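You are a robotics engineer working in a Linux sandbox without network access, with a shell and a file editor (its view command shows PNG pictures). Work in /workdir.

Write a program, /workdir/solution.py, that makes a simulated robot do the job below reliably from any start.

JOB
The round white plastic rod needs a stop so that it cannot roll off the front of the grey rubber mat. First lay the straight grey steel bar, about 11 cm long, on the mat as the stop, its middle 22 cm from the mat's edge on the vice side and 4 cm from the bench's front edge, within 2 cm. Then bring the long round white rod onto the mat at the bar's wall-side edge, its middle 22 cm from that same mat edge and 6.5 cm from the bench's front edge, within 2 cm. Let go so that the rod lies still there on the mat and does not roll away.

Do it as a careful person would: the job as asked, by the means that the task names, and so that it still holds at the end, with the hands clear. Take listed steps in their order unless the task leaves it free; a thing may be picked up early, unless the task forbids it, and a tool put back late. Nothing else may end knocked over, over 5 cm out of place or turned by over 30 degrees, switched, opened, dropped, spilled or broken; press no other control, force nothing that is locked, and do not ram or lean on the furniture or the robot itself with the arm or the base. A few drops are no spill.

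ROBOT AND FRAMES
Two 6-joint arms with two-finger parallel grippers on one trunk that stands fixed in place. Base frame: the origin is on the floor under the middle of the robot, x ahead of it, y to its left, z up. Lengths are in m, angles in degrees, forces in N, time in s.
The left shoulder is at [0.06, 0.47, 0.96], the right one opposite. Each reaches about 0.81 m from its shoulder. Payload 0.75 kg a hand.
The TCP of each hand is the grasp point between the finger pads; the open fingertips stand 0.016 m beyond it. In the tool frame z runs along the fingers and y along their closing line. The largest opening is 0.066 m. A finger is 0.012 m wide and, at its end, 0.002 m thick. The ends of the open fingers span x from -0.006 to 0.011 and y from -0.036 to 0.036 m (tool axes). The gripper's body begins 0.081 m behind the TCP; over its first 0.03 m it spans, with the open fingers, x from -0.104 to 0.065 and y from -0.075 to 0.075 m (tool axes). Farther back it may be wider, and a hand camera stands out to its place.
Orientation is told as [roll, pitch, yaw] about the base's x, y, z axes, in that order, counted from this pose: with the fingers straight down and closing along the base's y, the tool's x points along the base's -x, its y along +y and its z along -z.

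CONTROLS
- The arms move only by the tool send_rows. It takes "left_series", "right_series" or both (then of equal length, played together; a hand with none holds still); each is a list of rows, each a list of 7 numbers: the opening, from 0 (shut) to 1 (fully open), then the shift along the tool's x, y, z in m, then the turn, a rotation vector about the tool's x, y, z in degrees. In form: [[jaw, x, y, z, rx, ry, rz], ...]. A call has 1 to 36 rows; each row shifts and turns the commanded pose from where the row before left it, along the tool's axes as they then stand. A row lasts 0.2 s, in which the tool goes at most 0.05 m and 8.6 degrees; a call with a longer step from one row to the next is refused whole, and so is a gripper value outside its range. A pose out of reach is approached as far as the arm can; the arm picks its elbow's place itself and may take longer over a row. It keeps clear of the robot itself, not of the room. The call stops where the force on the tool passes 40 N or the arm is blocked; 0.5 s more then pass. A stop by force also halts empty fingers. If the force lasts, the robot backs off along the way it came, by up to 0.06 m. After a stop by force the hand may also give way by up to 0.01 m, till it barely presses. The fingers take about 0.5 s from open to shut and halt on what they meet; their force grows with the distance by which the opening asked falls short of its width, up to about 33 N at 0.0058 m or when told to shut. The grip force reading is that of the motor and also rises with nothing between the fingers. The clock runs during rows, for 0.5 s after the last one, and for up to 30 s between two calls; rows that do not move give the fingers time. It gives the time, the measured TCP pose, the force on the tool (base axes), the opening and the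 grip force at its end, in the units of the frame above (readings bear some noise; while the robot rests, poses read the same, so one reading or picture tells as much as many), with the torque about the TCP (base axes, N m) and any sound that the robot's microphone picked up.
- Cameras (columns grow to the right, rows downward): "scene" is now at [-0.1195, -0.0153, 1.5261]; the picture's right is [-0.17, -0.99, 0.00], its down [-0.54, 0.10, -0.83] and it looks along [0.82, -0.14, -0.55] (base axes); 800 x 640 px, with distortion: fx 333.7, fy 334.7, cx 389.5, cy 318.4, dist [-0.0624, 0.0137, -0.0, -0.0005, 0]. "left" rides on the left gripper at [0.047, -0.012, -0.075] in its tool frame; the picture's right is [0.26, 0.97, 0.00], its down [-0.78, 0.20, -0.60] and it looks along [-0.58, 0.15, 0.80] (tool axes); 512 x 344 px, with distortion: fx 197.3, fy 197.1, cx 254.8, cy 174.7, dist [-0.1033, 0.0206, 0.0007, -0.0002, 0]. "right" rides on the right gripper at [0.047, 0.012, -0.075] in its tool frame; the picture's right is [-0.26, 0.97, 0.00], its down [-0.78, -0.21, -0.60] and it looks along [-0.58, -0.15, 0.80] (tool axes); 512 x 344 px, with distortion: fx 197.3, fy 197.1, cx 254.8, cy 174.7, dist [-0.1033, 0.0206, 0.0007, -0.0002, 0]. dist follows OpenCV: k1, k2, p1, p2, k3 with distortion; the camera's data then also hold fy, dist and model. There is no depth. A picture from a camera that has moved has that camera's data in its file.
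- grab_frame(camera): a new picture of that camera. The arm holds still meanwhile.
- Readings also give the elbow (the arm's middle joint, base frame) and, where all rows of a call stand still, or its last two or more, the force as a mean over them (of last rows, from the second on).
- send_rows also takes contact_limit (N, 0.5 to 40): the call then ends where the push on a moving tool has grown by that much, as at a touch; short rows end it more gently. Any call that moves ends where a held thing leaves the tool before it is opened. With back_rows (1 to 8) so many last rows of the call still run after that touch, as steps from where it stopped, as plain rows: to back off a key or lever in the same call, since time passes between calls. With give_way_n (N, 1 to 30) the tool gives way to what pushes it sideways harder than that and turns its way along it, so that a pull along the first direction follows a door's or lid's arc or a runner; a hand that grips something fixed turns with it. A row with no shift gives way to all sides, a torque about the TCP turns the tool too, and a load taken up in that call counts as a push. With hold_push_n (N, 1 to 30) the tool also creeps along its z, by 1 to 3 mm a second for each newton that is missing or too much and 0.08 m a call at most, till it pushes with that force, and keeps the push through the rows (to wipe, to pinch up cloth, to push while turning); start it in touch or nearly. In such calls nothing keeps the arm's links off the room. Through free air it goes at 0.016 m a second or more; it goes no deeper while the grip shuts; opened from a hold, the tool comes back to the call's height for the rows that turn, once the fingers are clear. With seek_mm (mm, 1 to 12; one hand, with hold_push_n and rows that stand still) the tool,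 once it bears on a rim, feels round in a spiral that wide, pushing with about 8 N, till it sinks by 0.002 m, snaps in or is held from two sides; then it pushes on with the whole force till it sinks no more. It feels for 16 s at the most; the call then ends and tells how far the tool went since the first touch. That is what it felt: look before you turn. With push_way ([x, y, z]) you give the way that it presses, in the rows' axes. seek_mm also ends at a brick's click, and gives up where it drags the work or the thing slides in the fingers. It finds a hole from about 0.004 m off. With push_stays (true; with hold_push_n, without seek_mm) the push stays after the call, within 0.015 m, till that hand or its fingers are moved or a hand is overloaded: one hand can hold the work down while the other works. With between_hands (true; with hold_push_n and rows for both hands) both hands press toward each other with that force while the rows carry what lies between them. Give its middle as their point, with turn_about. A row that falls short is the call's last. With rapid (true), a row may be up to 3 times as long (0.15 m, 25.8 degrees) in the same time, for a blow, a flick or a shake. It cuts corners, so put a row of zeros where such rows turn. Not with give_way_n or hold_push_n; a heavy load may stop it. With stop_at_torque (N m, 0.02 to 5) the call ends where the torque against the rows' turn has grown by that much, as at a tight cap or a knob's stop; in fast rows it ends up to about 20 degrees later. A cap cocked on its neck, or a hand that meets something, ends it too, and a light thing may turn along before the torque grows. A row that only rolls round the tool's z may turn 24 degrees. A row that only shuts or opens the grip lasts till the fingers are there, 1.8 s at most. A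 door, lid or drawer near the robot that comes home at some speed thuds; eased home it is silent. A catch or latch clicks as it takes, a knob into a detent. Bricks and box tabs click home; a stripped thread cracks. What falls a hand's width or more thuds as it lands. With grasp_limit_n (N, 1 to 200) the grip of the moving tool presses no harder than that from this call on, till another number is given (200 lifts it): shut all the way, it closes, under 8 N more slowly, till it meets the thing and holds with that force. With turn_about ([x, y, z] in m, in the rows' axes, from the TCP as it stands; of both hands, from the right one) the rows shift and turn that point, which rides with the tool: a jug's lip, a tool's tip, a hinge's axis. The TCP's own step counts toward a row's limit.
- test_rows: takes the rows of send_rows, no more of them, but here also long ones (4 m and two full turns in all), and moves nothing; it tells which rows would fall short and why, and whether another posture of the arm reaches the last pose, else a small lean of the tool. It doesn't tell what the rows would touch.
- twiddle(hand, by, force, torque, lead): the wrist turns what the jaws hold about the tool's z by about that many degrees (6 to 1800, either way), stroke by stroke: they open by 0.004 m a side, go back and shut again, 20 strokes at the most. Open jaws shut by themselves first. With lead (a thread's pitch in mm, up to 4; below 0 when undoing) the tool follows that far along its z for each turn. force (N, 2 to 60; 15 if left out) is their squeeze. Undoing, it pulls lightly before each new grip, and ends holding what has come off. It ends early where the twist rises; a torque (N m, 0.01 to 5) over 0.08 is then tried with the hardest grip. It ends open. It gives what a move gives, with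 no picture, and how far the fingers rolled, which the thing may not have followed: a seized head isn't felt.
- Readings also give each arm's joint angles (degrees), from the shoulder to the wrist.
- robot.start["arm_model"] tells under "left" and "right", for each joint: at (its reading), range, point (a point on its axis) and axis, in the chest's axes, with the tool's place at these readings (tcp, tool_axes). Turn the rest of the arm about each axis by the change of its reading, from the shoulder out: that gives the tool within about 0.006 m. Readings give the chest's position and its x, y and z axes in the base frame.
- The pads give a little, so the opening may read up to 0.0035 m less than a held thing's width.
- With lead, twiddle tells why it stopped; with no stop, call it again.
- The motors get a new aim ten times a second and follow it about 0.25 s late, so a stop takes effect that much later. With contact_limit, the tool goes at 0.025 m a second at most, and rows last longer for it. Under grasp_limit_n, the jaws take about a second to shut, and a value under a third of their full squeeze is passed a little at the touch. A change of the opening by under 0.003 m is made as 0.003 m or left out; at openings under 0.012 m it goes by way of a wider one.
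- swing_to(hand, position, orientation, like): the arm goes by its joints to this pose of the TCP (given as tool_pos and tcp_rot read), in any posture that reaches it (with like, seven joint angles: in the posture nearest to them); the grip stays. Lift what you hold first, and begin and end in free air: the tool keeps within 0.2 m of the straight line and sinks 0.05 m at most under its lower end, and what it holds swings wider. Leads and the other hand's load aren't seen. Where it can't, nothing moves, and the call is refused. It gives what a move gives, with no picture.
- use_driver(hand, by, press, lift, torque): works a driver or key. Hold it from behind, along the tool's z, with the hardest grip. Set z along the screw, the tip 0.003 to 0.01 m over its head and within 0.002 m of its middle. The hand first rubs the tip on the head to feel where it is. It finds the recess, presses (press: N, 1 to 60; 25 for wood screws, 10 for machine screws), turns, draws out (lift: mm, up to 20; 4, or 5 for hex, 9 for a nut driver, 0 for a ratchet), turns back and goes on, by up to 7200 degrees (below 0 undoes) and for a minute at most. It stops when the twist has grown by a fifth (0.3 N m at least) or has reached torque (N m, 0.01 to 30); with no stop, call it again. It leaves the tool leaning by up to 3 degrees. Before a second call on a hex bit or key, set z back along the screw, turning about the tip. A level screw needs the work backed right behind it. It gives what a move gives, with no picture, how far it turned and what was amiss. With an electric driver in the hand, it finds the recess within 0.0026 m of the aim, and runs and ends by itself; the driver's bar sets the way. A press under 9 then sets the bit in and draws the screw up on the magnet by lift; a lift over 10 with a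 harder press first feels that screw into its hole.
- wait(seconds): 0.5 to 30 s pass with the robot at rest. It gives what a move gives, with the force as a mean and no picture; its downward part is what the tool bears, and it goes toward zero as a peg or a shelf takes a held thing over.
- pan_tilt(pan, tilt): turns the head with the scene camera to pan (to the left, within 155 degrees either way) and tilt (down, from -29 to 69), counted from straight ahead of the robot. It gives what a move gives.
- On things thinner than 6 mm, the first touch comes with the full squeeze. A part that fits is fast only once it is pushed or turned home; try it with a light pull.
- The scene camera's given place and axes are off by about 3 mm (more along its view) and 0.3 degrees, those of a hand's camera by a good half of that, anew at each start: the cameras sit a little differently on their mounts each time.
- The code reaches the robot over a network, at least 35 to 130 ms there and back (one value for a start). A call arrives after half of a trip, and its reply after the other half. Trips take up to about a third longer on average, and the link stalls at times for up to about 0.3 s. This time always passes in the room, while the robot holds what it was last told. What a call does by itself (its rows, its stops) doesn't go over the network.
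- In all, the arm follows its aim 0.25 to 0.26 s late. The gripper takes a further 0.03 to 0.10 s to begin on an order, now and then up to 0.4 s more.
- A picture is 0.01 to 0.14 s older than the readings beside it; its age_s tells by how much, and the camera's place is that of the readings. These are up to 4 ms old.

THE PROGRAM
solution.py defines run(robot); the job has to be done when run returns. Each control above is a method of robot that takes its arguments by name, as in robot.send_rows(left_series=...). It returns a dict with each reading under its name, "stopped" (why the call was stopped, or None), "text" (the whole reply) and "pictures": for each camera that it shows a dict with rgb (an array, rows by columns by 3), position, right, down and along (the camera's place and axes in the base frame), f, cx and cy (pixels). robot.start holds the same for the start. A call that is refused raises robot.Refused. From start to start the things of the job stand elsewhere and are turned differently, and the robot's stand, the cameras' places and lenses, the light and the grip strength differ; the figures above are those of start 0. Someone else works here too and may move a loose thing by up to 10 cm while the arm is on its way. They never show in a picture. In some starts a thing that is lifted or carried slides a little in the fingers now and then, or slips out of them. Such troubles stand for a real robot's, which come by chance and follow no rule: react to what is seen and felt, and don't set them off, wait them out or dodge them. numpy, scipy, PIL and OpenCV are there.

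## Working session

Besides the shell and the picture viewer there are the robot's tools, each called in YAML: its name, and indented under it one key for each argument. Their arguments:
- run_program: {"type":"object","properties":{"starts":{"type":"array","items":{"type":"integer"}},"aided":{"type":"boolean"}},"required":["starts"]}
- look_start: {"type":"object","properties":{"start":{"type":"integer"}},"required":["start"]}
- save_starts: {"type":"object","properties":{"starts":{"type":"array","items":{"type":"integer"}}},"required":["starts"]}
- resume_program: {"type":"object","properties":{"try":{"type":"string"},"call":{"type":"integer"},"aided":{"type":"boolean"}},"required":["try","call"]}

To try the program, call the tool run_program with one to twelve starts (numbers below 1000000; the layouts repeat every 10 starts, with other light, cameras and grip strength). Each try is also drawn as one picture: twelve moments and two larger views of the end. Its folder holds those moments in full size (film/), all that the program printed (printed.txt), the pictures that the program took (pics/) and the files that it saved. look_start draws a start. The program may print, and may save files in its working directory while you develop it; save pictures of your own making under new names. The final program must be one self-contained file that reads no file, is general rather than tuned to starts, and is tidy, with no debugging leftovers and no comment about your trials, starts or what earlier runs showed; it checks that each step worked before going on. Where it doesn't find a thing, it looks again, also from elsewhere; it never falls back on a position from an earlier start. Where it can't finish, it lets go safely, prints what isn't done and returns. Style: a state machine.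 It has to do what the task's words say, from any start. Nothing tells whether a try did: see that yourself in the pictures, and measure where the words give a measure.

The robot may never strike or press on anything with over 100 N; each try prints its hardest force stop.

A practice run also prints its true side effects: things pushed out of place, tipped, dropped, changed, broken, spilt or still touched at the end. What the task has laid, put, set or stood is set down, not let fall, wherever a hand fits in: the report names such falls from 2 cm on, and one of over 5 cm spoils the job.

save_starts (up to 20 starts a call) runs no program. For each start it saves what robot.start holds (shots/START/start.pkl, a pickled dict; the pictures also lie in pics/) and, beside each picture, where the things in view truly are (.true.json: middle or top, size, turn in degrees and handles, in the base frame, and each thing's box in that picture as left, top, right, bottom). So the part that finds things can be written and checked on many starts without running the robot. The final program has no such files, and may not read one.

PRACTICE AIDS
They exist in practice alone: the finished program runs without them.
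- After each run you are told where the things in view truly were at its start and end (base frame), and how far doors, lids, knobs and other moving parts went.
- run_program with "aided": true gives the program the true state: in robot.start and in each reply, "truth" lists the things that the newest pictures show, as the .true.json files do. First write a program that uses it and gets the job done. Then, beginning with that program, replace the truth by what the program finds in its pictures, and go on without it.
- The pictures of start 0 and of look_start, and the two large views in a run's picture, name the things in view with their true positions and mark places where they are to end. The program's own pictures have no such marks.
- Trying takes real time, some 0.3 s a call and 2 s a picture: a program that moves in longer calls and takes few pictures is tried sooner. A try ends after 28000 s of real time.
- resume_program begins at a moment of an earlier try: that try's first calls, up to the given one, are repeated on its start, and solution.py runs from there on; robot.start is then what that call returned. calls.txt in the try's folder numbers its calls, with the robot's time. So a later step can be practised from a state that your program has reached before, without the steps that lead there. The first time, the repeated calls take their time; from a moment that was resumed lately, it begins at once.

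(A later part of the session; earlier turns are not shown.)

```bash
cd /workdir && cat src/e_plan.py src/f_job.py
```

```text
# ---------------------------------------------------------------- planning

@dataclass(frozen=True)
class Grip:
    """How a hand holds a thing: leaning and off its middle toward the arm's own side, and tilted a little across it."""
    side: str
    lean: float
    offset: float
    tilt: float

    def facing(self, place):
        """The same place, with its axis pointing to the arm's own side."""
        own = SIGN[self.side] * np.pi / 2
        return replace(place, angle=own + line_turn(place.angle - own))

    def pose(self, thing, place):
        """The fingers around the thing, with their tips on the surface that it lies on."""
        axes = (turn_about_up(place.angle + np.pi) @ FINGERS_DOWN
                @ Rotation.from_euler("XY", [self.tilt, -self.lean]).as_matrix())
        depth = TIP - (thing.height / 2 - 0.006 * np.sin(self.lean)) / np.cos(self.lean)
        return Pose(place.middle + self.offset * place.axis - depth * axes[:, 2], axes)


@dataclass(frozen=True)
class Move:
    """One carry by one arm."""
    cost: float
    pick: Grip
    put: Grip
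    source: Place
    target: Place


def gap_between(thing, place, other_thing, other_place):
    """The free space between two lying things."""
    lines = [p.middle[:2] + np.linspace(-0.5, 0.5, 80)[:, None] * t.length * p.axis[:2]
             for t, p in ((thing, place), (other_thing, other_place))]
    return np.linalg.norm(lines[0][:, None] - lines[1], axis=-1).min() - (thing.width + other_thing.width) / 2


class Planner:
    """Chooses the arm and its grip, and a place to change hands where one arm cannot do it all."""
    CHANGE_OF_HANDS = 5.0
    TILTS = np.radians([0, -3, 3, -6, 6])

    def __init__(self, bench, arms, thing):
        self.bench, self.arms, self.thing = bench, arms, thing
        self.boxes = bench.obstacles()
        self.holds = [(lean, offset) for lean in np.radians(np.arange(0, 33, 2))
                      for offset in ((0.0, 0.02, 0.04) if thing is ROD else (0.0,))]
        wrist = box_corners((-0.035, -0.035, -0.125), (0.035, 0.035, -0.230))
        parts = finger_parts(FINGER_WEDGE, thing.width + 0.016) + [HAND_BODY, HAND_CAMERA, HAND_BRACKET, wrist]
        self.hand = np.unique(np.vstack([((part[:, None] + part) / 2).reshape(-1, 3) for part in parts]), axis=0)

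    def clearance(self, arm, pose):
        """The least distance of the hand and of the forearm's underside from the obstacles."""
        inward = (arm.shoulder - pose.wrist) * [1, 1, 0]
        to_elbow = inward / np.linalg.norm(inward) + 0.08 * UP
        forearm = pose.wrist - 0.025 * UP + np.linspace(0, 0.25, 12)[:, None] * to_elbow
        points = self.bench.coordinates(np.vstack([pose.points(self.hand), forearm]))[:, None]
        outside = np.maximum(np.maximum(self.boxes[:, 0] - points, points - self.boxes[:, 1]), 0)
        return np.linalg.norm(outside, axis=-1).min()

    def strain(self, grip, place):
        """How awkward a grip is at a place: near the end of the reach, near an obstacle, or far from upright."""
        arm, pose = self.arms[grip.side], grip.pose(self.thing, grip.facing(place))
        span = np.linalg.norm(pose.wrist + 0.03 * UP - arm.shoulder)
        if not 0.2 < span < WRIST_REACH - 0.002:
            return np.inf
        clearance = self.clearance(arm, pose)
        if clearance < 0.002:
            return np.inf
        return ((max(span - 0.565, 0) / 0.02) ** 2 + (max(0.02 - clearance, 0) / 0.006) ** 2
                + (np.degrees(grip.lean) / 25) ** 2 + (grip.offset / 0.05) ** 2 + (np.degrees(grip.tilt) / 5) ** 2)

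    def strains(self, place):
        return {side: np.array([[self.strain(Grip(side, *hold, tilt), place) for tilt in self.TILTS]
                                for hold in self.holds]) for side in SIGN}

    def easiest_grip(self, place, tilts=TILTS):
        """The easiest grip at a thing's middle, or None."""
        grips = [Grip(side, lean, 0.0, tilt) for side in SIGN for lean, offset in self.holds if not offset for tilt in tilts]
        strains = [self.strain(grip, place) for grip in grips]
        return grips[np.argmin(strains)] if np.isfinite(min(strains)) else None

    def carry(self, side, source, at_source, target, at_target):
        """The best carry by one arm. The thing stays level only if the lean is the same at both ends."""
        ends = at_source[side], at_target[side]
        costs = ends[0].min(1) + ends[1].min(1)
        best = np.argmin(costs)
        pick, put = (Grip(side, *self.holds[best], self.TILTS[np.argmin(strains[best])]) for strains in ends)
        return Move(costs[best], pick, put, pick.facing(source), put.facing(target))

    def first_move(self, source, goal, neighbour):
        """The first carry of the easiest way from the source to the goal, or None."""
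        at_source, at_goal = self.strains(source), self.strains(goal)
        best = min((self.carry(side, source, at_source, goal, at_goal) for side in SIGN), key=lambda move: move.cost)
        for midway in self.midway_places(source, neighbour) if best.cost > self.CHANGE_OF_HANDS else ():
            at_midway = self.strains(midway)
            for giver, taker in (("left", "right"), ("right", "left")):
                first = self.carry(giver, source, at_source, midway, at_midway)
                cost = first.cost + self.CHANGE_OF_HANDS + self.carry(taker, midway, at_midway, goal, at_goal).cost
                if cost < best.cost:
                    best = replace(first, cost=cost)
        return best if np.isfinite(best.cost) else None

    def midway_places(self, source, neighbour):
        """Places wholly on the mat or wholly on the wood, with room for the fingers."""
        nearest = self.thing.length / 2 + 0.012
        for u in 0.044 + np.arange(4) * 0.016:
            for v in np.r_[nearest, -nearest - np.arange(4) * 0.025]:
                place = self.bench.place(self.thing, u, v)
                if (np.linalg.norm(place.middle - source.middle) > 0.02
                        and gap_between(self.thing, place, *neighbour) > 0.016):
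                    yield place


# ---------------------------------------------------------------- the job

FAR_LOOK = 0.085
NEAR_LOOK = 0.035
LIFT = 0.027
LANE = 0.077

# From the bar's middle to the rod's: with a finger between them, the most that the open hand spans, and at the end.
ROD_LAID = 0.0295
ROD_SPANNED = 0.0335
ROD_SNUG = 0.0225


class State(Enum):
    STOW = auto()
    SURVEY = auto()
    SEARCH = auto()
    PLAN = auto()
    APPROACH = auto()
    GRASP = auto()
    CARRY = auto()
    LINE_UP = auto()
    SET_DOWN = auto()
    RELEASE = auto()
    SNUG = auto()
    RECOVER = auto()
    GIVE_UP = auto()
    DONE = auto()


class Job:
    """Each state is a method that returns the next state. A Setback leads to RECOVER and a fresh survey."""
    MOST_PLANS = 16
    MOST_SETBACKS = 12

    def __init__(self, robot):
        self.rig = Rig(robot)
        self.arms = {side: Arm(self.rig, side) for side in SIGN}
        self.head = np.array(robot.start["pictures"]["scene"]["position"])
        self.bench = None
        self.places = {BAR: None, ROD: None}
        self.rod_from_bar = None
        self.laid = {BAR: 0, ROD: 0}
        self.plans = self.setbacks = self.snugs = 0
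        self.arm = self.thing = self.move = self.grasp_pose = self.put_pose = None
        self.trouble = ""

    def run(self):
        state = State.STOW
        while state is not State.DONE:
            try:
                state = getattr(self, state.name.lower())()
            except Setback as setback:
                self.setbacks += 1
                self.trouble = str(setback)
                print(f"{state.name}: {setback}")
                state = State.RECOVER if self.setbacks < self.MOST_SETBACKS else State.GIVE_UP

    # ---- looking

    def head_view(self, point, aside=0.0, lower=0.0):
        x, y, z = point - self.head
        self.rig.do("pan_tilt", pan=float(np.degrees(np.arctan2(y, x)) * 0.8 + aside),
                    tilt=float(np.clip(np.degrees(np.arctan2(-z, np.hypot(x, y))) + lower, 30, 66)))
        return self.rig.view("scene")

    def sight(self, view, thing, expected, along, across, turn):
        """Where a hand's camera sees a thing, in the terms of that arm's readings."""
        place = Outline(view, thing, expected, FROM_HAND).fit(along, across, turn)
        if place.score < 0.3:
            raise Setback(f"the hand's camera does not find the {thing.name}")
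        return replace(place, middle=np.r_[place.middle[:2], expected.middle[2]])

    def wallward(self, place):
        """The direction across a place that leads to the wall."""
        return place.across * np.sign(place.across @ heading(self.bench.angle))

    def goal(self, thing):
        return self.bench.place(thing, *thing.goal)

    def is_placed(self, thing):
        """The bar counts against the bench, the rod against the bar. Repeated corrections widen the tolerance."""
        place, bar = self.places[thing], self.places[BAR]
        if place is None or bar is None:
            return False
        leeway = 0.004 if self.laid[thing] > 1 else 0.0
        u, v = self.bench.coordinates(place.middle)[:2] - thing.goal
        if thing is BAR:
            askew, in_line = line_turn(place.angle - self.goal(BAR).angle), abs(u) < 0.007 + leeway
        else:
            behind = (place.middle - bar.middle) @ self.wallward(bar)
            askew, in_line = line_turn(place.angle - bar.angle), 0.012 < behind < ROD_SPANNED + 0.002 + leeway
        return in_line and abs(v) < 0.009 + leeway and abs(askew) < np.radians(8)

    # ---- moving

    def reach_over(self, pose):
        """From above, to where the hand's camera has the whole of a thing in view."""
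        self.arm.parked = False
        self.arm.move(pose.at_height(TRANSIT_Z), pace=0.04)
        self.arm.move(pose.shifted(FAR_LOOK * UP + 0.015 * pose.axes[:, 0] * [1, 1, 0]))

    def check_hold(self):
        if not self.arm.holds(self.thing):
            raise Setback(f"the {self.thing.name} is not in the fingers")

    def let_go(self):
        """Open a little and rise straight, so that no finger drags the thing or its neighbour."""
        arm = self.arm
        arm.set_opening(arm.opening + (0.007 if self.thing is ROD else 0.012))
        arm.move(arm.pose.shifted(0.03 * UP), pace=0.006)

    # ---- the states

    def stow(self):
        for arm in self.arms.values():
            arm.park()
        return State.SURVEY

    def survey(self):
        self.places = {BAR: None, ROD: None}
        for aside, lower in ((0, 0), (20, 8), (-20, -8)):
            if self.bench is None:
                self.bench = find_bench(self.head_view(np.array([0.4, 0.0, BENCH_Z]), 2 * aside, lower))
            if self.bench is None:
                continue
            view = self.head_view(self.bench.corner, aside, lower)
            bench = find_bench(view)
            if bench is None:
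                continue
            self.bench = bench
            bar = self.places[BAR] = find_thing(view, bench, BAR)
            rod = self.places[ROD] = find_thing(view, bench, ROD, behind=bar)
            if bar and rod is None and self.rod_from_bar is not None:
                self.places[ROD] = Place(bar.middle + self.rod_from_bar, bar.angle)
            if all(self.places.values()):
                return State.PLAN
        self.trouble = "the bench's front edge and the mat were not found"
        return State.SEARCH if self.bench else State.GIVE_UP

    def search(self):
        self.trouble = "not found"
        return State.GIVE_UP

    def plan(self):
        self.thing = next((thing for thing in (BAR, ROD) if not self.is_placed(thing)), None)
        if self.thing is None and (self.rod_from_bar is not None or self.snugs >= 2):
            print("Done: the bar lies on the mat as the stop, and the rod lies still at its wall side.")
            return State.DONE
        self.plans += 1
        if self.plans > self.MOST_PLANS:
            self.trouble = "too many attempts"
            return State.GIVE_UP
        if self.thing is None:
            return State.SNUG
        self.rod_from_bar = None
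        planner = Planner(self.bench, self.arms, self.thing)
        self.move = planner.first_move(self.places[self.thing], self.goal(self.thing), self.neighbour)
        if self.move is None:
            self.trouble = f"no hand can safely take the {self.thing.name} where it lies"
            return State.GIVE_UP
        self.arm = self.arms[self.move.pick.side]
        return State.APPROACH

    @property
    def neighbour(self):
        other = ROD if self.thing is BAR else BAR
        return other, self.places[other]

    @property
    def is_last_leg(self):
        return np.allclose(self.move.target.middle, self.goal(self.thing).middle)

    def approach(self):
        """Look again and again on the way down, until the thing has kept its place between two near looks."""
        arm, thing, grip, source = self.arm, self.thing, self.move.pick, self.move.source
        self.reach_over(grip.pose(thing, source))
        first = seen = self.sight(arm.view(), thing, source, 0.05, 0.03, 0.15)
        if np.linalg.norm(first.middle - source.middle) > 0.035:
            raise Setback(f"the {thing.name} is no longer where it was")
        for look in range(5):
            arm.settle(grip.pose(thing, seen).shifted(NEAR_LOOK * UP), tolerance=0.003)
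            before, seen = seen, self.sight(arm.view(), thing, seen, 0.03, 0.012, 0.08)
            along, across = (seen.middle - first.middle) @ np.array([seen.axis, seen.across]).T
            if abs(along) > 0.02 or abs(across) > 0.012:
                raise Setback(f"the {thing.name} is no longer where it was")
            if thing is ROD:
                seen = replace(seen, middle=seen.middle - along * seen.axis)
            if look and abs((seen.middle - before.middle) @ seen.across) < 0.0015:
                self.grasp_pose = grip.pose(thing, seen)
                return State.GRASP
        raise Setback(f"the {thing.name} does not lie still")

    def grasp(self):
        arm, thing = self.arm, self.thing
        gap = gap_between(thing, self.move.source, *self.neighbour)
        finger = 0.010 if thing is ROD else 0.004
        arm.set_opening(thing.width + 2 * np.clip((gap - finger) / 2, 0.003, 0.008))
        arm.settle(self.grasp_pose.shifted(0.022 * UP), tolerance=0.002) if gap < 0.02 else None
        arm.touch_down(self.grasp_pose)
        arm.set_opening(0.0)
        self.check_hold()
        return State.CARRY

    def carry(self):
        """Low over the bench, so that a slip does no harm, and along a lane that crosses nothing."""
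        arm, thing, move, bench = self.arm, self.thing, self.move, self.bench
        held, planned = arm.pose, move.pick.pose(thing, move.source)
        twist = planned.offset_to(self.grasp_pose)[5]
        z = max(held.position[2], planned.position[2]) + LIFT
        if bench.surface(move.source.middle) == MAT_Z:
            z -= MAT_Z - BENCH_Z

        def holding_at(grip, u, v, angle):
            pose = grip.pose(thing, replace(bench.place(thing, u, v), angle=angle))
            return Pose(pose.position + held.position - planned.position, turn_about_up(twist) @ pose.axes)

        u, v, _ = bench.coordinates(move.source.middle)
        to_u, to_v, _ = bench.coordinates(move.target.middle)
        self.put_pose = holding_at(move.put, to_u, to_v, move.target.angle)
        if thing is ROD:
            lane, turn_off = max(to_u, LANE) if self.is_last_leg else max(to_u, min(u, LANE)), to_v
        else:
            lane, turn_off = np.clip(u, to_u, max(to_u, LANE)), max(to_v, min(v, -0.07))
        route = [holding_at(move.pick, lane, v, move.target.angle), holding_at(move.put, lane, turn_off, move.target.angle)]
        if thing is BAR or not self.is_last_leg:
            route.append(self.put_pose)
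        start = held.at_height(z)
        arm.settle(start, tolerance=0.004)
        self.check_hold()
        for waypoint in route:
            waypoint = arm.within_reach(waypoint.at_height(z))
            if np.linalg.norm(start.offset_to(waypoint)) > 0.003:
                for pose in start.line_to(waypoint, 0.10, 0.5):
                    arm.move(pose, pace=0.012)
                    self.check_hold()
                start = waypoint
        return State.LINE_UP

    def line_up(self):
        """The head's camera sets the held thing's place along the edge, the hand's camera the rod's beside the bar."""
        arm, thing, move = self.arm, self.thing, self.move
        planned = move.put.pose(thing, move.target)
        still_to_go = self.put_pose.position - arm.pose.position
        expected = replace(move.target, middle=move.target.middle - still_to_go)
        seen = Outline(arm.view("scene"), thing, expected, HELD).fit(0.04, 0.015, 0.08)
        if seen.score > 0.35:
            self.put_pose = self.put_pose.shifted(expected.axis * ((expected.middle - seen.middle) @ expected.axis))
        if thing is BAR or not self.is_last_leg:
            return State.SET_DOWN

        shift = self.put_pose.position - planned.position
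        bar = move.put.facing(self.places[BAR])
        bar = replace(bar, middle=bar.middle + shift)
        abreast = -move.put.offset * move.target.axis
        if move.put.offset:
            arm.move(arm.pose.shifted(abreast), pace=0.012)
        for _ in range(2):
            view = arm.view()
            view.hide(arm.held_corners(ROD, move.put.lean), 3)
            bar = self.sight(view, BAR, bar, 0.012, 0.014, 0.1)
            back, rod = self.wallward(bar), move.target.middle + shift
            rod = rod + back * (ROD_LAID - (rod - bar.middle) @ back)
            self.put_pose = move.put.pose(ROD, Place(rod, bar.angle))
            arm.settle(self.put_pose.shifted(0.019 * UP + abreast), tolerance=0.002)
            self.check_hold()
        return State.SET_DOWN

    def set_down(self):
        self.arm.touch_down(self.put_pose)
        self.check_hold()
        return State.RELEASE

    def release(self):
        self.let_go()
        self.laid[self.thing] += self.is_last_leg
        return State.STOW

    def snug(self):
        """A finger needs room between the two, so the open hand then spans both and eases the rod up to the bar."""
        self.snugs += 1
        grip = Planner(self.bench, self.arms, BAR).easiest_grip(self.places[BAR], tilts=(0.0,))
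        if grip is None:
            return State.PLAN
        arm = self.arm = self.arms[grip.side]
        bar, rod = (grip.facing(self.places[thing]) for thing in (BAR, ROD))
        back = self.wallward(bar)

        def spanning(centre):
            return grip.pose(BAR, replace(bar, middle=bar.middle + centre * back))

        def look(reach):
            view = arm.view()
            new_bar = self.sight(view, BAR, bar, 2 * reach, reach, 0.1)
            expected = replace(rod, middle=rod.middle + new_bar.middle - bar.middle)
            view.hide(new_bar.corners(BAR), 0)
            new_rod = self.sight(view, ROD, expected, 0.012, 0.012, 0.08)
            return new_bar, new_rod, (new_rod.middle - new_bar.middle) @ self.wallward(new_bar)

        along = (rod.middle - bar.middle) @ bar.axis
        self.reach_over(spanning(0.008))
        bar, rod, behind = look(0.02)
        for _ in range(3):
            arm.settle(spanning(0.008).shifted(NEAR_LOOK * UP), tolerance=0.003)
            bar, rod, behind = look(0.01)
            if not ROD_SNUG + 0.003 < behind < ROD_SPANNED + 0.002:
                break
            front, rear = -BAR.width / 2 - 0.001, ROD_SNUG + ROD.width / 2
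            centre = max((front + rear) / 2, behind + ROD.width / 2 + 0.004 - FULL_OPENING / 2)
            arm.touch_down(spanning(centre))
            arm.ease_opening(2 * (centre - front))
            arm.set_opening(FULL_OPENING - 0.008)
            arm.move(arm.pose.shifted(NEAR_LOOK * UP), pace=0.008)
            arm.set_opening(FULL_OPENING)
        self.rig.do("wait", seconds=2.0)
        if abs(look(0.01)[2] - behind) > 0.0015:
            raise Setback("the white rod is not at rest")
        self.rod_from_bar = along * bar.axis + behind * back + UP * (ROD.height - BAR.height) / 2
        return State.STOW

    def recover(self):
        """Set down what is still held, and get the fingers clear."""
        arm = self.arm
        if arm is None or arm.parked:
            return State.STOW
        if self.thing and arm.holds(self.thing):
            arm.lower_to_touch(arm.pose.at_height(BENCH_Z))
            self.let_go()
        elif arm.pose.position[2] < MAT_Z + 0.05:
            arm.move(arm.pose.shifted(0.03 * UP), pace=0.008)
        return State.STOW

    def give_up(self):
        self.setbacks = -1
        try:
            self.recover()
            self.stow()
        except Setback as setback:
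            print(f"The hands could not be stowed: {setback}")
        undone = " and the ".join(thing.name for thing in (BAR, ROD) if not self.is_placed(thing))
        print(f"Not done: laying the {undone} ({self.trouble})." if undone else f"Not confirmed: {self.trouble}.")
        return State.DONE


def run(robot):
    Job(robot).run()
```

```bash
cd /workdir && cat dev/harness.py dev/rep.py dev/build.py
```

```text
# ======== development harness (not in the final program)
import pickle as _pickle, traceback as _tb
_LOG = []
_EV = []
class _Spy:
    def __init__(s, robot):
        s._r = robot; s.start = robot.start; s.Refused = robot.Refused; _LOG.append(('start', {}, robot.start))
    def __getattr__(s, n):
        def f(**k):
            o = getattr(s._r, n)(**k); _LOG.append((n, k, o)); return o
        return f
def _ev(kind, **k): _EV.append(dict(kind=kind, i=len(_LOG) - 1, **k))
def _pl(p): return None if p is None else (np.array(p.middle), float(p.angle), float(p.score))
_vinit = View.__init__
def _vi(s, picture): _vinit(s, picture); s.index = len(_LOG) - 1
View.__init__ = _vi
_fit = Outline.fit
def _f(s, *a, **k):
    p = _fit(s, *a, **k)
    _ev('fit', view=s.view.index, thing=s.thing.name, guess=s.guess, place=_pl(p), expected=_pl(s.expected),
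        px=[s.view.project(np.linspace(e[0][0], e[1][0], 12)) for e in s.edges(s.guess[None])], clear=np.packbits(s.view.clear > 0))
    return p
Outline.fit = _f
_move = Arm.move
def _m(s, goal, *a, **k):
    q0 = s.angles_for(s.pose); l0 = s.angles_for(s.aim) - q0; p0 = s.pose.position
    try: _move(s, goal, *a, **k)
    finally:
        q1 = s.angles_for(s.pose); g = s.within_reach(goal)
        _ev('move', side=s.side, q0=q0, l0=l0, q1=q1, l1=s.angles_for(s.aim) - q1, qt=s.angles_for(g), p0=p0, p1=s.pose.position,
            err=g.offset_to(s.pose), J=s.forward(q1)[1], free=k.get('free', True), learned=s.learned.copy(), jaw=s.jaw, w=s.opening, F=s.read('contact_force'))
Arm.move = _m
def _wrap(name):
    fn = getattr(Job, name)
    def g(s):
        _ev('state', name=name)
        r = fn(s)
        if name == 'survey' and s.bench is not None:
            _ev('survey', corner=s.bench.corner, angle=s.bench.angle, vice=s.bench.vice, places={t.name: _pl(p) for t, p in s.places.items()})
        if name == 'plan' and r is State.APPROACH:
            m = s.move; _ev('plan', text='%s %s off %.2f lean %.0f tilt %.0f %.0f to %s' % (s.thing.name, m.pick.side, m.pick.offset, *np.degrees([m.pick.lean, m.pick.tilt, m.put.tilt]), s.bench.coordinates(m.target.middle)[:2].round(3)))
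        return r
    setattr(Job, name, g)
for _s in State:
    if _s is not State.DONE: _wrap(_s.name.lower())
_print = print
def print(*a): _ev('print', text=' '.join(map(str, a))); _print(*a)
def run(robot):
    try: Job(_Spy(robot)).run()
    finally:
        _pickle.dump(_LOG, open('log.pkl', 'wb')); _pickle.dump(_EV, open('ev.pkl', 'wb'))
"""rep.py RUN [m] : events of a run; m adds the moves; writes pics/m.png with the fits"""
import sys,pickle; sys.path.insert(0,'/workdir/dev')
import numpy as np, cv2
from vis import things; from mont import mont; from kin import COR
np.set_printoptions(precision=1,suppress=True,linewidth=220,formatter={'float':lambda x:'%5.1f'%x})
f=sys.argv[1]; L=pickle.load(open(f+'/log.pkl','rb')); E=pickle.load(open(f+'/ev.pkl','rb')); cor=np.array(COR[int(f.split('start')[1])%10])
NM={'steel bar':'tarnished steel bar','white rod':'long white rod'}
def tr(i,n):
    if 'truth' not in L[i][2]: return ''
    t=things(L[i][2]).get(NM[n])
    return ' TRUE %s z%.1f %.1f'%((np.array(t['centre'][:2])-cor)*1e3,t['centre'][2]*1e3,t['yaw']) if t else ''
ims={}
for i,(n,k,o) in enumerate(L):
    if n=='grab_frame' and k['camera']!='scene': ims[i]=o['pictures'][k['camera']]['rgb'].copy()
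for e in E:
    k=e['kind']; i=e['i']; lo=[int(a) for a in sys.argv[2:] if a.isdigit()]
    if lo and (i<lo[0] or len(lo)>1 and i>lo[1]): continue
    if k=='state': 
        if 'm' in sys.argv: print(i,e['name'].upper())
    elif k in('print','plan'): print(i,'  >>',e['text'])
    elif k=='survey': print(i,'  survey',(e['corner'][:2]-cor)*1e3,*['| %s %s'%(n[-3:],'None' if p is None else '%s %.1f s%.2f'%((p[0][:2]-e['corner'][:2])*1e3,(np.degrees(p[1]))%180-180,p[2]))+tr(i,n) for n,p in e['places'].items()])
    elif k=='fit' and e['view'] in ims:
        p=e['place']; print(i,'  fit',e['thing'][-3:],'%.2f'%p[2],e['guess']*[1e3,1e3,57.3,1e3,57.3,57.3],'at',(p[0][:2]-cor)*1e3,'%.1f'%(np.degrees(p[1])%180-180),tr(e['view'],e['thing']))
        im=ims[e['view']]; c=np.unpackbits(e['clear'])[:im.shape[0]*im.shape[1]].reshape(im.shape[:2]); im[c==0,2]=110
        for uv in e['px']: cv2.polylines(im,[np.round(uv*16).astype(np.int32)],False,(255,0,0),1,cv2.LINE_AA,4)
    elif k=='move' and 'm' in sys.argv: print(i,'   ',e['side'][0],'free' if e['free'] else 'STEP',(e['p1']-[*cor,.88])*1e3,'err',e['err']*[1e3,1e3,1e3,57.3,57.3,57.3],'w%.1f'%(e['w']*1e3),'Fz',e['F'][2], 'q' in sys.argv and 'dq %s lag %s'%(np.degrees(e['q1']-e['q0']),np.degrees(e['l1'])*10) or '')
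for i,im in ims.items(): cv2.putText(im,str(i),(5,335),0,1,(255,255,0),2)
lo=[int(a) for a in sys.argv[2:] if a.isdigit()]+[0]
ims=[im for i,im in ims.items() if i>=lo[0]][:15]
if ims: mont(ims,'/workdir/pics/m.png',5,.7)
print('calls',len(L),'time',[o['time'] for n,k,o in L if 'time' in o][-1])
import sys,glob
s=''.join(open(f).read() for f in sorted(glob.glob('/workdir/src/*.py')))
if 'final' not in sys.argv: s+=open('/workdir/dev/harness.py').read()
for x in sys.argv[1:]:
    if x.endswith('.py'): s+=open(x).read()
compile(s,'solution.py','exec'); open('/workdir/solution.py','w').write(s); print(len(s.splitlines()),'lines')
```

run_program:
  starts: [0,4,1]
  aided: true

```text
start 0: the program ran to its end; ended at 453 s after 276 calls; force stops 0; side effects: none; picture: runs/007_start0/film.png
truly, at the start (base frame, m): tarnished steel bar middle [0.451, 0.075, 0.889], turned -90.0 degrees; rubber bench mat top [0.425, -0.31, 0.888], turned -90.0 degrees; long white rod middle [0.376, 0.1, 0.884], turned -90.0 degrees; throttle safety catch middle [0.493, -0.187, 0.948], turned to -0.0 degrees (shut 0.0, open 65.0); aluminium workpiece middle [0.33, 0.285, 1.023], turned -90.0 degrees; throttle lever middle [0.501, -0.149, 0.942], turned to -0.0 degrees (shut 0.0, open 10.0); coupler locking sleeve middle [0.484, -0.226, 0.908], slid to -0.0 (shut 0.0, open 0.005); air hose coupler middle [0.48, -0.247, 0.908], turned -12.0 degrees; vice jaw middle [0.318, 0.288, 0.955], slid to -0.0004 (shut -0.036, open 0.07); air die grinder middle [0.502, -0.143, 0.912], turned -12.0 degrees; vice handle middle [0.224, 0.288, 0.933], turned to -39.4 degrees (shut 0.0, open 360.0); fine buffing disc middle [0.535, 0.007, 0.909], turned -12.0 degrees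; grinder spindle middle [0.531, -0.014, 0.909], turned to 0.0 degrees (shut 0.0, open 360.0); lamp power switch middle [0.329, -0.15, 0.767], turned to 14.0 degrees (shut -14.0, open 14.0); vice tommy bar middle [0.221, 0.33, 0.882], slid to -0.0 (shut 0.0, open 0.132); rag can lid middle [0.65, 0.19, 1.064], turned -90.0 degrees
truly, at the end (base frame, m): tarnished steel bar middle [0.432, 0.03, 0.889], turned -88.0 degrees; rubber bench mat top [0.425, -0.31, 0.888], turned -90.0 degrees; long white rod middle [0.376, 0.1, 0.884], turned -90.0 degrees; aluminium workpiece middle [0.33, 0.285, 1.023], turned -90.0 degrees; vice jaw middle [0.318, 0.288, 0.955], slid to -0.0004 (shut -0.036, open 0.07); vice handle middle [0.224, 0.288, 0.933], turned to -39.4 degrees (shut 0.0, open 360.0); vice tommy bar middle [0.221, 0.33, 0.882], slid to -0.0 (shut 0.0, open 0.132); air hose coupler middle [0.48, -0.247, 0.908], turned -12.0 degrees; coupler locking sleeve middle [0.484, -0.226, 0.908], slid to -0.0 (shut 0.0, open 0.005); rubber bench mat middle [0.581, -0.394, 0.884], turned -91.0 degrees; throttle safety catch middle [0.493, -0.187, 0.948], turned to -0.0 degrees (shut 0.0, open 65.0); chalk jar lid middle [0.643, 0.321, 0.933], turned -90.0 degrees; throttle lever middle [0.501, -0.149, 0.942], turned to -0.0 degrees (shut 0.0, open 10.0)
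truly, parts that move: throttle safety catch turns from 0 (shut) to 65 (open) degrees: -0 at the start, -0 to -0 on the way, -0 at the end; throttle lever turns from 0 (shut) to 10 (open) degrees: -0 at the start, -0 to -0 on the way, -0 at the end; coupler locking sleeve slides from 0 (shut) to 5 (open) mm: -0 at the start, -0 to -0 on the way, -0 at the end; vice jaw slides from -36 (shut) to 70 (open) mm: -0.4 at the start, -0.4 to -0.4 on the way, -0.4 at the end; vice handle turns from 0 (shut) to 360 (open) degrees: -39.4 at the start, -39.4 to -39.4 on the way, -39.4 at the end; grinder spindle turns from 0 (shut) to 360 (open) degrees: 0 at the start, 0 to 0 on the way, 0 at the end; lamp power switch turns from -14 (shut) to 14 (open) degrees: 14 at the start, 14 to 14 on the way, 14 at the end; vice tommy bar slides from 0 (shut) to 132 (open) mm: -0 at the start, -0 to -0 on the way, -0 at the end
APPROACH: the hand's camera does not find the steel bar
GRASP: the hand does not come down to the surface
GRASP: the hand does not come down to the surface
GRASP: the hand does not come down to the surface
GRASP: the hand does not come down to the surface
GRASP: the hand does not come down to the surface
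GRASP: the hand does not come down to the surface
GRASP: the hand does not come down to the surface
GRASP: the hand does not come down to the surface
GRASP: the hand does not come down to the surface
GRASP: the hand does not come down to the surface
GRASP: the hand does not come down to the surface
Not done: laying the steel bar and the white rod (the hand does not come down to the surface).

start 4: the program ran to its end; ended at 96 s after 63 calls; force stops 0; side effects: none; picture: runs/007_start4/film.png
truly, at the start (base frame, m): tarnished steel bar middle [0.526, 0.238, 0.889], turned -90.0 degrees; rubber bench mat top [0.475, -0.16, 0.888], turned -90.0 degrees; long white rod middle [0.433, 0.232, 0.884], turned -90.0 degrees; air hose coupler middle [0.53, -0.097, 0.908], turned -12.0 degrees; throttle safety catch middle [0.543, -0.037, 0.948], turned to -0.0 degrees (shut 0.0, open 65.0); coupler locking sleeve middle [0.534, -0.076, 0.908], slid to -0.0 (shut 0.0, open 0.005); throttle lever middle [0.551, 0.001, 0.942], turned to -0.0 degrees (shut 0.0, open 10.0); aluminium workpiece middle [0.38, 0.435, 1.023], turned -90.0 degrees; air die grinder middle [0.552, 0.006, 0.912], turned -12.0 degrees; vice jaw middle [0.369, 0.437, 0.955], slid to -0.0004 (shut -0.036, open 0.07); vice handle middle [0.274, 0.438, 0.933], turned to -39.4 degrees (shut 0.0, open 360.0); lamp power switch middle [0.379, 0.0, 0.767], turned to 14.0 degrees (shut -14.0, open 14.0); grinder spindle middle [0.581, 0.136, 0.909], turned to 0.0 degrees (shut 0.0, open 360.0); fine buffing disc middle [0.585, 0.157, 0.909], turned -12.0 degrees; vice tommy bar middle [0.272, 0.48, 0.882], slid to -0.0 (shut 0.0, open 0.132); rubber bench mat middle [0.63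, -0.245, 0.884], turned -91.0 degrees
truly, at the end (base frame, m): tarnished steel bar middle [0.497, 0.051, 0.897], turned -90.0 degrees; rubber bench mat top [0.475, -0.16, 0.888], turned -90.0 degrees; long white rod middle [0.433, 0.232, 0.884], turned -90.0 degrees; aluminium workpiece middle [0.38, 0.435, 1.023], turned -90.0 degrees; vice jaw middle [0.369, 0.437, 0.955], slid to -0.0004 (shut -0.036, open 0.07); vice handle middle [0.274, 0.438, 0.933], turned to -39.4 degrees (shut 0.0, open 360.0); vice tommy bar middle [0.272, 0.48, 0.882], slid to -0.0 (shut 0.0, open 0.132); rag can lid middle [0.7, 0.339, 1.064], turned -90.0 degrees
truly, parts that move: throttle safety catch turns from 0 (shut) to 65 (open) degrees: -0 at the start, -0 to -0 on the way, -0 at the end; coupler locking sleeve slides from 0 (shut) to 5 (open) mm: -0 at the start, -0 to -0 on the way, -0 at the end; throttle lever turns from 0 (shut) to 10 (open) degrees: -0 at the start, -0 to -0 on the way, -0 at the end; vice jaw slides from -36 (shut) to 70 (open) mm: -0.4 at the start, -0.4 to -0.4 on the way, -0.4 at the end; vice handle turns from 0 (shut) to 360 (open) degrees: -39.4 at the start, -39.4 to -39.4 on the way, -39.4 at the end; lamp power switch turns from -14 (shut) to 14 (open) degrees: 14 at the start, 14 to 14 on the way, 14 at the end; grinder spindle turns from 0 (shut) to 360 (open) degrees: 0 at the start, 0 to 0 on the way, 0 at the end; vice tommy bar slides from 0 (shut) to 132 (open) mm: -0 at the start, -0 to -0 on the way, -0 at the end
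APPROACH: the hand's camera does not find the steel bar
Not done: laying the steel bar and the white rod (no hand can safely take the steel bar where it lies).

start 1: the program ran to its end; ended at 381 s after 280 calls; force stops 2, the hardest at 40 N; side effects: none; picture: runs/007_start1/film.png
truly, at the start (base frame, m): tarnished steel bar middle [0.423, 0.394, 0.889], turned -90.0 degrees; rubber bench mat top [0.375, 0.04, 0.888], turned -90.0 degrees; long white rod middle [0.323, 0.42, 0.884], turned -90.0 degrees; air hose middle [0.586, -0.411, 0.905]; red shop rag middle [0.617, -0.525, 0.891], its own corners [[0.518, -0.524, 0.882], [0.564, -0.55, 0.881], [0.716, -0.607, 0.883], [0.674, -0.412, 0.881]], 52% lying open; throttle lever middle [0.451, 0.201, 0.942], turned to -0.0 degrees (shut 0.0, open 10.0); throttle safety catch middle [0.443, 0.163, 0.948], turned to -0.0 degrees (shut 0.0, open 65.0); air die grinder middle [0.452, 0.207, 0.912], turned -12.0 degrees; grinder spindle middle [0.481, 0.336, 0.909], turned to 0.0 degrees (shut 0.0, open 360.0); fine buffing disc middle [0.485, 0.357, 0.909], turned -12.0 degrees; coupler locking sleeve middle [0.434, 0.124, 0.908], slid to -0.0 (shut 0.0, open 0.005); aluminium workpiece middle [0.28, 0.635, 1.023], turned -90.0 degrees; air hose coupler middle [0.43, 0.103, 0.908], turned -12.0 degrees; oil bottle nozzle cap middle [0.643, 0.238, 1.03], turned -90.0 degrees; vice jaw middle [0.268, 0.638, 0.955], slid to -0.0004 (shut -0.036, open 0.07); rag can lid middle [0.599, 0.54, 1.064], turned -90.0 degrees
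truly, at the end (base frame, m): tarnished steel bar middle [0.341, 0.094, 0.897], turned -90.0 degrees; rubber bench mat top [0.375, 0.04, 0.888], turned -90.0 degrees; long white rod middle [0.359, 0.094, 0.892], turned -91.0 degrees; aluminium workpiece middle [0.28, 0.635, 1.023], turned -90.0 degrees; vice jaw middle [0.268, 0.638, 0.955], slid to -0.0004 (shut -0.036, open 0.07); vice handle middle [0.174, 0.638, 0.933], turned to -39.4 degrees (shut 0.0, open 360.0); fine buffing disc middle [0.485, 0.357, 0.909], turned -12.0 degrees; grinder spindle middle [0.481, 0.336, 0.909], turned to 0.0 degrees (shut 0.0, open 360.0); rag can lid middle [0.599, 0.54, 1.064], turned -90.0 degrees; vice tommy bar middle [0.171, 0.68, 0.882], slid to -0.0 (shut 0.0, open 0.132); stainless rag can middle [0.599, 0.54, 0.971], turned -90.0 degrees; throttle lever middle [0.451, 0.201, 0.942], turned to -0.0 degrees (shut 0.0, open 10.0); air die grinder middle [0.452, 0.207, 0.912], turned -12.0 degrees; air hose middle [0.586, -0.411, 0.905]; throttle safety catch middle [0.443, 0.163, 0.948], turned to -0.0 degrees (shut 0.0, open 65.0); steel bushing middle [0.575, 0.338, 0.888], turned -90.0 degrees
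truly, parts that move: throttle lever turns from 0 (shut) to 10 (open) degrees: -0 at the start, -0 to -0 on the way, -0 at the end; throttle safety catch turns from 0 (shut) to 65 (open) degrees: -0 at the start, -0 to -0 on the way, -0 at the end; grinder spindle turns from 0 (shut) to 360 (open) degrees: 0 at the start, 0 to 0 on the way, 0 at the end; coupler locking sleeve slides from 0 (shut) to 5 (open) mm: -0 at the start, -0 to -0 on the way, -0 at the end; vice jaw slides from -36 (shut) to 70 (open) mm: -0.4 at the start, -0.4 to -0.4 on the way, -0.4 at the end; vice handle turns from 0 (shut) to 360 (open) degrees: -39.4 at the start, -39.4 to -39.4 on the way, -39.4 at the end; vice tommy bar slides from 0 (shut) to 132 (open) mm: -0 at the start, -0 to -0 on the way, -0 at the end; lamp power switch turns from -14 (shut) to 14 (open) degrees: 14 at the start, 14 to 14 on the way, 14 at the end
GRASP: the left arm was stopped: stopped in row 1 (left hand): the force on the tool passed its limit at 40 N (the readings are from after the stop); the commanded pose is now the measured one
GRASP: the left arm was stopped: stopped in row 1 (left hand): the force on the tool passed its limit at 40 N (the readings are from after the stop); the commanded pose is now the measured one
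Done: the bar lies on the mat as the stop, and the rod lies still at its wall side.
```

```bash
cd /workdir && python dev/rep.py runs/007_start0 m 0 60
```

```text
0 STOW
1     l free [-65.3  85.7 233.2] err [ -0.8   2.0   3.2  -0.2  -0.2   0.0] w66.0 Fz -17.3 
2     l free [-70.0 502.1 260.9] err [ -0.1   2.1   0.9  -1.1  -0.0   0.3] w66.0 Fz -8.1 
4     r free [-51.8 -160.7 231.3] err [ -0.2  -0.8   1.3  -0.1  -0.0  -0.1] w66.0 Fz -11.6 
5     r free [-70.5 -441.6 258.0] err [ -0.6  -1.6  -2.0   0.4   0.2  -0.1] w66.0 Fz -9.4 
6 SURVEY
10   survey [  0.6  -4.0] | bar [101.2 111.9] -89.9 s1.41 TRUE [101.0 105.0] z889.0 -90.0 | rod [ 28.4 136.4] -89.6 s1.77 TRUE [ 26.0 130.0] z884.0 -90.0
10 PLAN
10   >> steel bar left off 0.00 lean 8 tilt 0 0 to [0.076 0.07 ]
10 APPROACH
11     l free [ 67.1 143.9 217.9] err [  4.0  -0.9 -12.1   0.8   1.0   0.0] w66.0 Fz -16.4 
12     l free [ 97.5 120.4  93.2] err [ -4.3  -3.3  -8.5   1.0   0.8   0.2] w66.0 Fz 6.7 
13   fit bar 0.64 [  0.8  -3.2  -0.3  -2.4  -2.7  -0.8] at [105.0 108.6] -90.1  TRUE [101.0 105.0] z889.0 -90.0
14     l free [103.3 107.7  50.2] err [ -1.7  -1.9  -1.5   0.2  -0.0  -0.1] w66.0 Fz 6.3 
15   fit bar -0.06 [-29.7  -7.4 -10.2   0.7  -1.1  -0.6] at [112.4  78.9] -100.4  TRUE [154.0 132.0] z889.0 -96.0
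15   >> APPROACH: the hand's camera does not find the steel bar
15 RECOVER
16     l free [102.5 105.8  79.1] err [ -0.8  -1.9  -1.1  -0.1   0.4   0.2] w66.0 Fz -8.1 
16 STOW
17     l free [ 60.8 142.7 226.4] err [ -0.2  -1.8  -3.6   0.2   0.3  -0.1] w66.0 Fz -13.8 
18     l free [-70.4 499.4 257.0] err [ -0.5  -0.6  -3.0  -0.2   0.5  -0.2] w66.0 Fz 6.8 
19 SURVEY
21   survey [  0.6  -4.0] | bar [153.8 135.3] -97.2 s1.22 TRUE [154.0 132.0] z889.0 -96.0 | rod [ 28.4 136.4] -89.7 s1.75 TRUE [ 26.0 130.0] z884.0 -90.0
21 PLAN
21   >> steel bar left off 0.00 lean 8 tilt -6 0 to [0.076 0.07 ]
21 APPROACH
22     l free [104.0 171.1 234.8] err [ -1.3   0.4   4.8  -0.3  -0.3  -0.1] w66.0 Fz -16.3 
23     l free [155.2 147.1 104.9] err [ -0.7   0.0   3.3  -0.5  -0.6   0.1] w66.0 Fz 5.8 
24   fit bar 0.64 [  4.7  -3.0   0.9  -2.5  -2.8  -0.6] at [158.0 135.6] -96.3  TRUE [154.0 132.0] z889.0 -96.0
25     l free [158.4 138.0  51.8] err [  1.0   1.3   0.2   0.3   0.0   0.0] w66.0 Fz 4.7 
26   fit bar 0.67 [ -6.8   1.5  -0.4  -2.7  -4.8  -0.7] at [155.7 129.0] -96.7  TRUE [154.0 132.0] z889.0 -96.0
27     l free [153.4 132.5  47.9] err [ -1.7   2.4  -3.7   0.4   0.2  -0.1] w66.0 Fz -2.3 
28     l free [153.6 132.0  46.4] err [ -1.5   1.9  -5.2   0.7   0.7  -0.1] w66.0 Fz -5.4 
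29     l free [155.4 129.9  53.3] err [  0.3  -0.2   1.7  -0.1  -0.1  -0.1] w66.0 Fz -4.9 
30   fit bar 0.69 [ -0.3  -0.4   0.0  -3.0  -4.1  -1.2] at [156.1 128.7] -96.7  TRUE [154.0 132.0] z889.0 -96.0
30 GRASP
32     l free [156.0 128.8  30.0] err [  0.5  -1.0   0.4  -0.2  -0.1   0.4] w40.9 Fz 5.3 
33     l free [155.8 130.3  28.5] err [  0.3   0.5  -1.1  -0.2  -0.2  -0.1] w40.9 Fz 1.3 
34     l STEP [155.4 130.8  25.2] err [ -0.1   1.0  -0.3   0.1   0.1  -0.1] w40.9 Fz -1.0 
35     l STEP [156.3 128.8  23.9] err [  0.8  -1.0   1.4  -0.1  -0.2  -0.2] w40.9 Fz 2.3 
36     l STEP [157.0 127.9  20.9] err [  1.5  -1.9   1.4  -0.4  -0.4   0.3] w40.9 Fz 5.4 
37     l STEP [157.8 127.7  20.2] err [  2.3  -2.1   3.7  -0.4  -0.7   0.1] w40.9 Fz 5.2 
38 CARRY
39     l free [155.4 128.5  36.4] err [ -1.8   1.3 -10.9   0.7   0.9  -0.1] w24.8 Fz -12.4 
40     l free [156.3 127.6  43.6] err [ -0.9   0.4  -3.7   0.3   0.5  -0.1] w24.8 Fz -11.8 
41     l free [ 81.8 125.6  49.1] err [  1.6  -1.5   1.8  -0.4  -0.3   0.1] w24.8 Fz -3.6 
42     l free [ 81.5  62.8  43.7] err [  0.5   1.4  -3.6   0.2  -0.1  -0.0] w24.8 Fz -9.2 
42 LINE_UP
43 SET_DOWN
44     l free [ 78.8  59.9  29.9] err [ -1.2   1.0  -3.4   0.4   0.5  -0.1] w24.8 Fz 3.3 
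45     l free [ 80.7  54.5  39.2] err [  0.7  -4.4   5.9  -0.8  -0.6  -0.1] w24.8 Fz -7.9 
46     l free [ 79.2  56.2  36.2] err [ -0.8  -2.7   2.9  -0.5  -0.2   0.2] w24.8 Fz -2.0 
47     l free [ 77.4  61.9  27.7] err [ -2.6   3.0  -5.6   0.8   0.9   0.3] w24.8 Fz -4.8 
48     l STEP [ 78.9  55.5  25.4] err [ -1.1  -3.4   0.7  -0.4  -0.3  -0.4] w24.8 Fz 0.6 
49     l STEP [ 81.7  56.5  24.3] err [  1.7  -2.4   2.6  -0.6  -0.4  -0.3] w24.8 Fz 2.6 
50     l STEP [ 82.0  56.7  19.6] err [  2.0  -2.2   0.9  -0.6  -0.5   0.2] w24.8 Fz 4.7 
51     l STEP [ 82.0  56.7  19.6] err [  2.0  -2.2   3.9  -0.7  -0.5   0.3] w24.8 Fz 7.3 
51 RELEASE
53     l free [ 79.6  59.3  60.4] err [  0.0   0.1  10.7  -0.8  -0.6   0.4] w36.7 Fz -9.1 
53 STOW
54     l free [ 32.6 113.3 239.5] err [ -1.2   2.9   9.5  -0.7  -0.8   0.1] w36.7 Fz -10.7 
55     l free [-65.7 500.2 262.4] err [  4.2   0.2   2.4  -0.0  -0.1  -0.1] w65.7 Fz 8.2 
56 SURVEY
58   survey [  0.6  -4.0] | bar [ 81.7  67.2] -89.0 s1.43 TRUE [ 82.0  60.0] z889.0 -88.0 | rod [ 28.4 136.4] -89.7 s1.77 TRUE [ 26.0 130.0] z884.0 -90.0
58 PLAN
58   >> steel bar right off 0.00 lean 24 tilt 3 0 to [ 0.04  -0.218]
58 APPROACH
59     r free [ 44.0  14.3 225.7] err [  2.8   1.3  -4.3  -0.5   0.7  -0.1] w66.0 Fz -16.4 
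60     r free [ 76.0  50.3 100.2] err [ -6.6   4.1  -1.8  -0.6   0.3   0.2] w66.0 Fz 5.9 
calls 277 time 452.7
```

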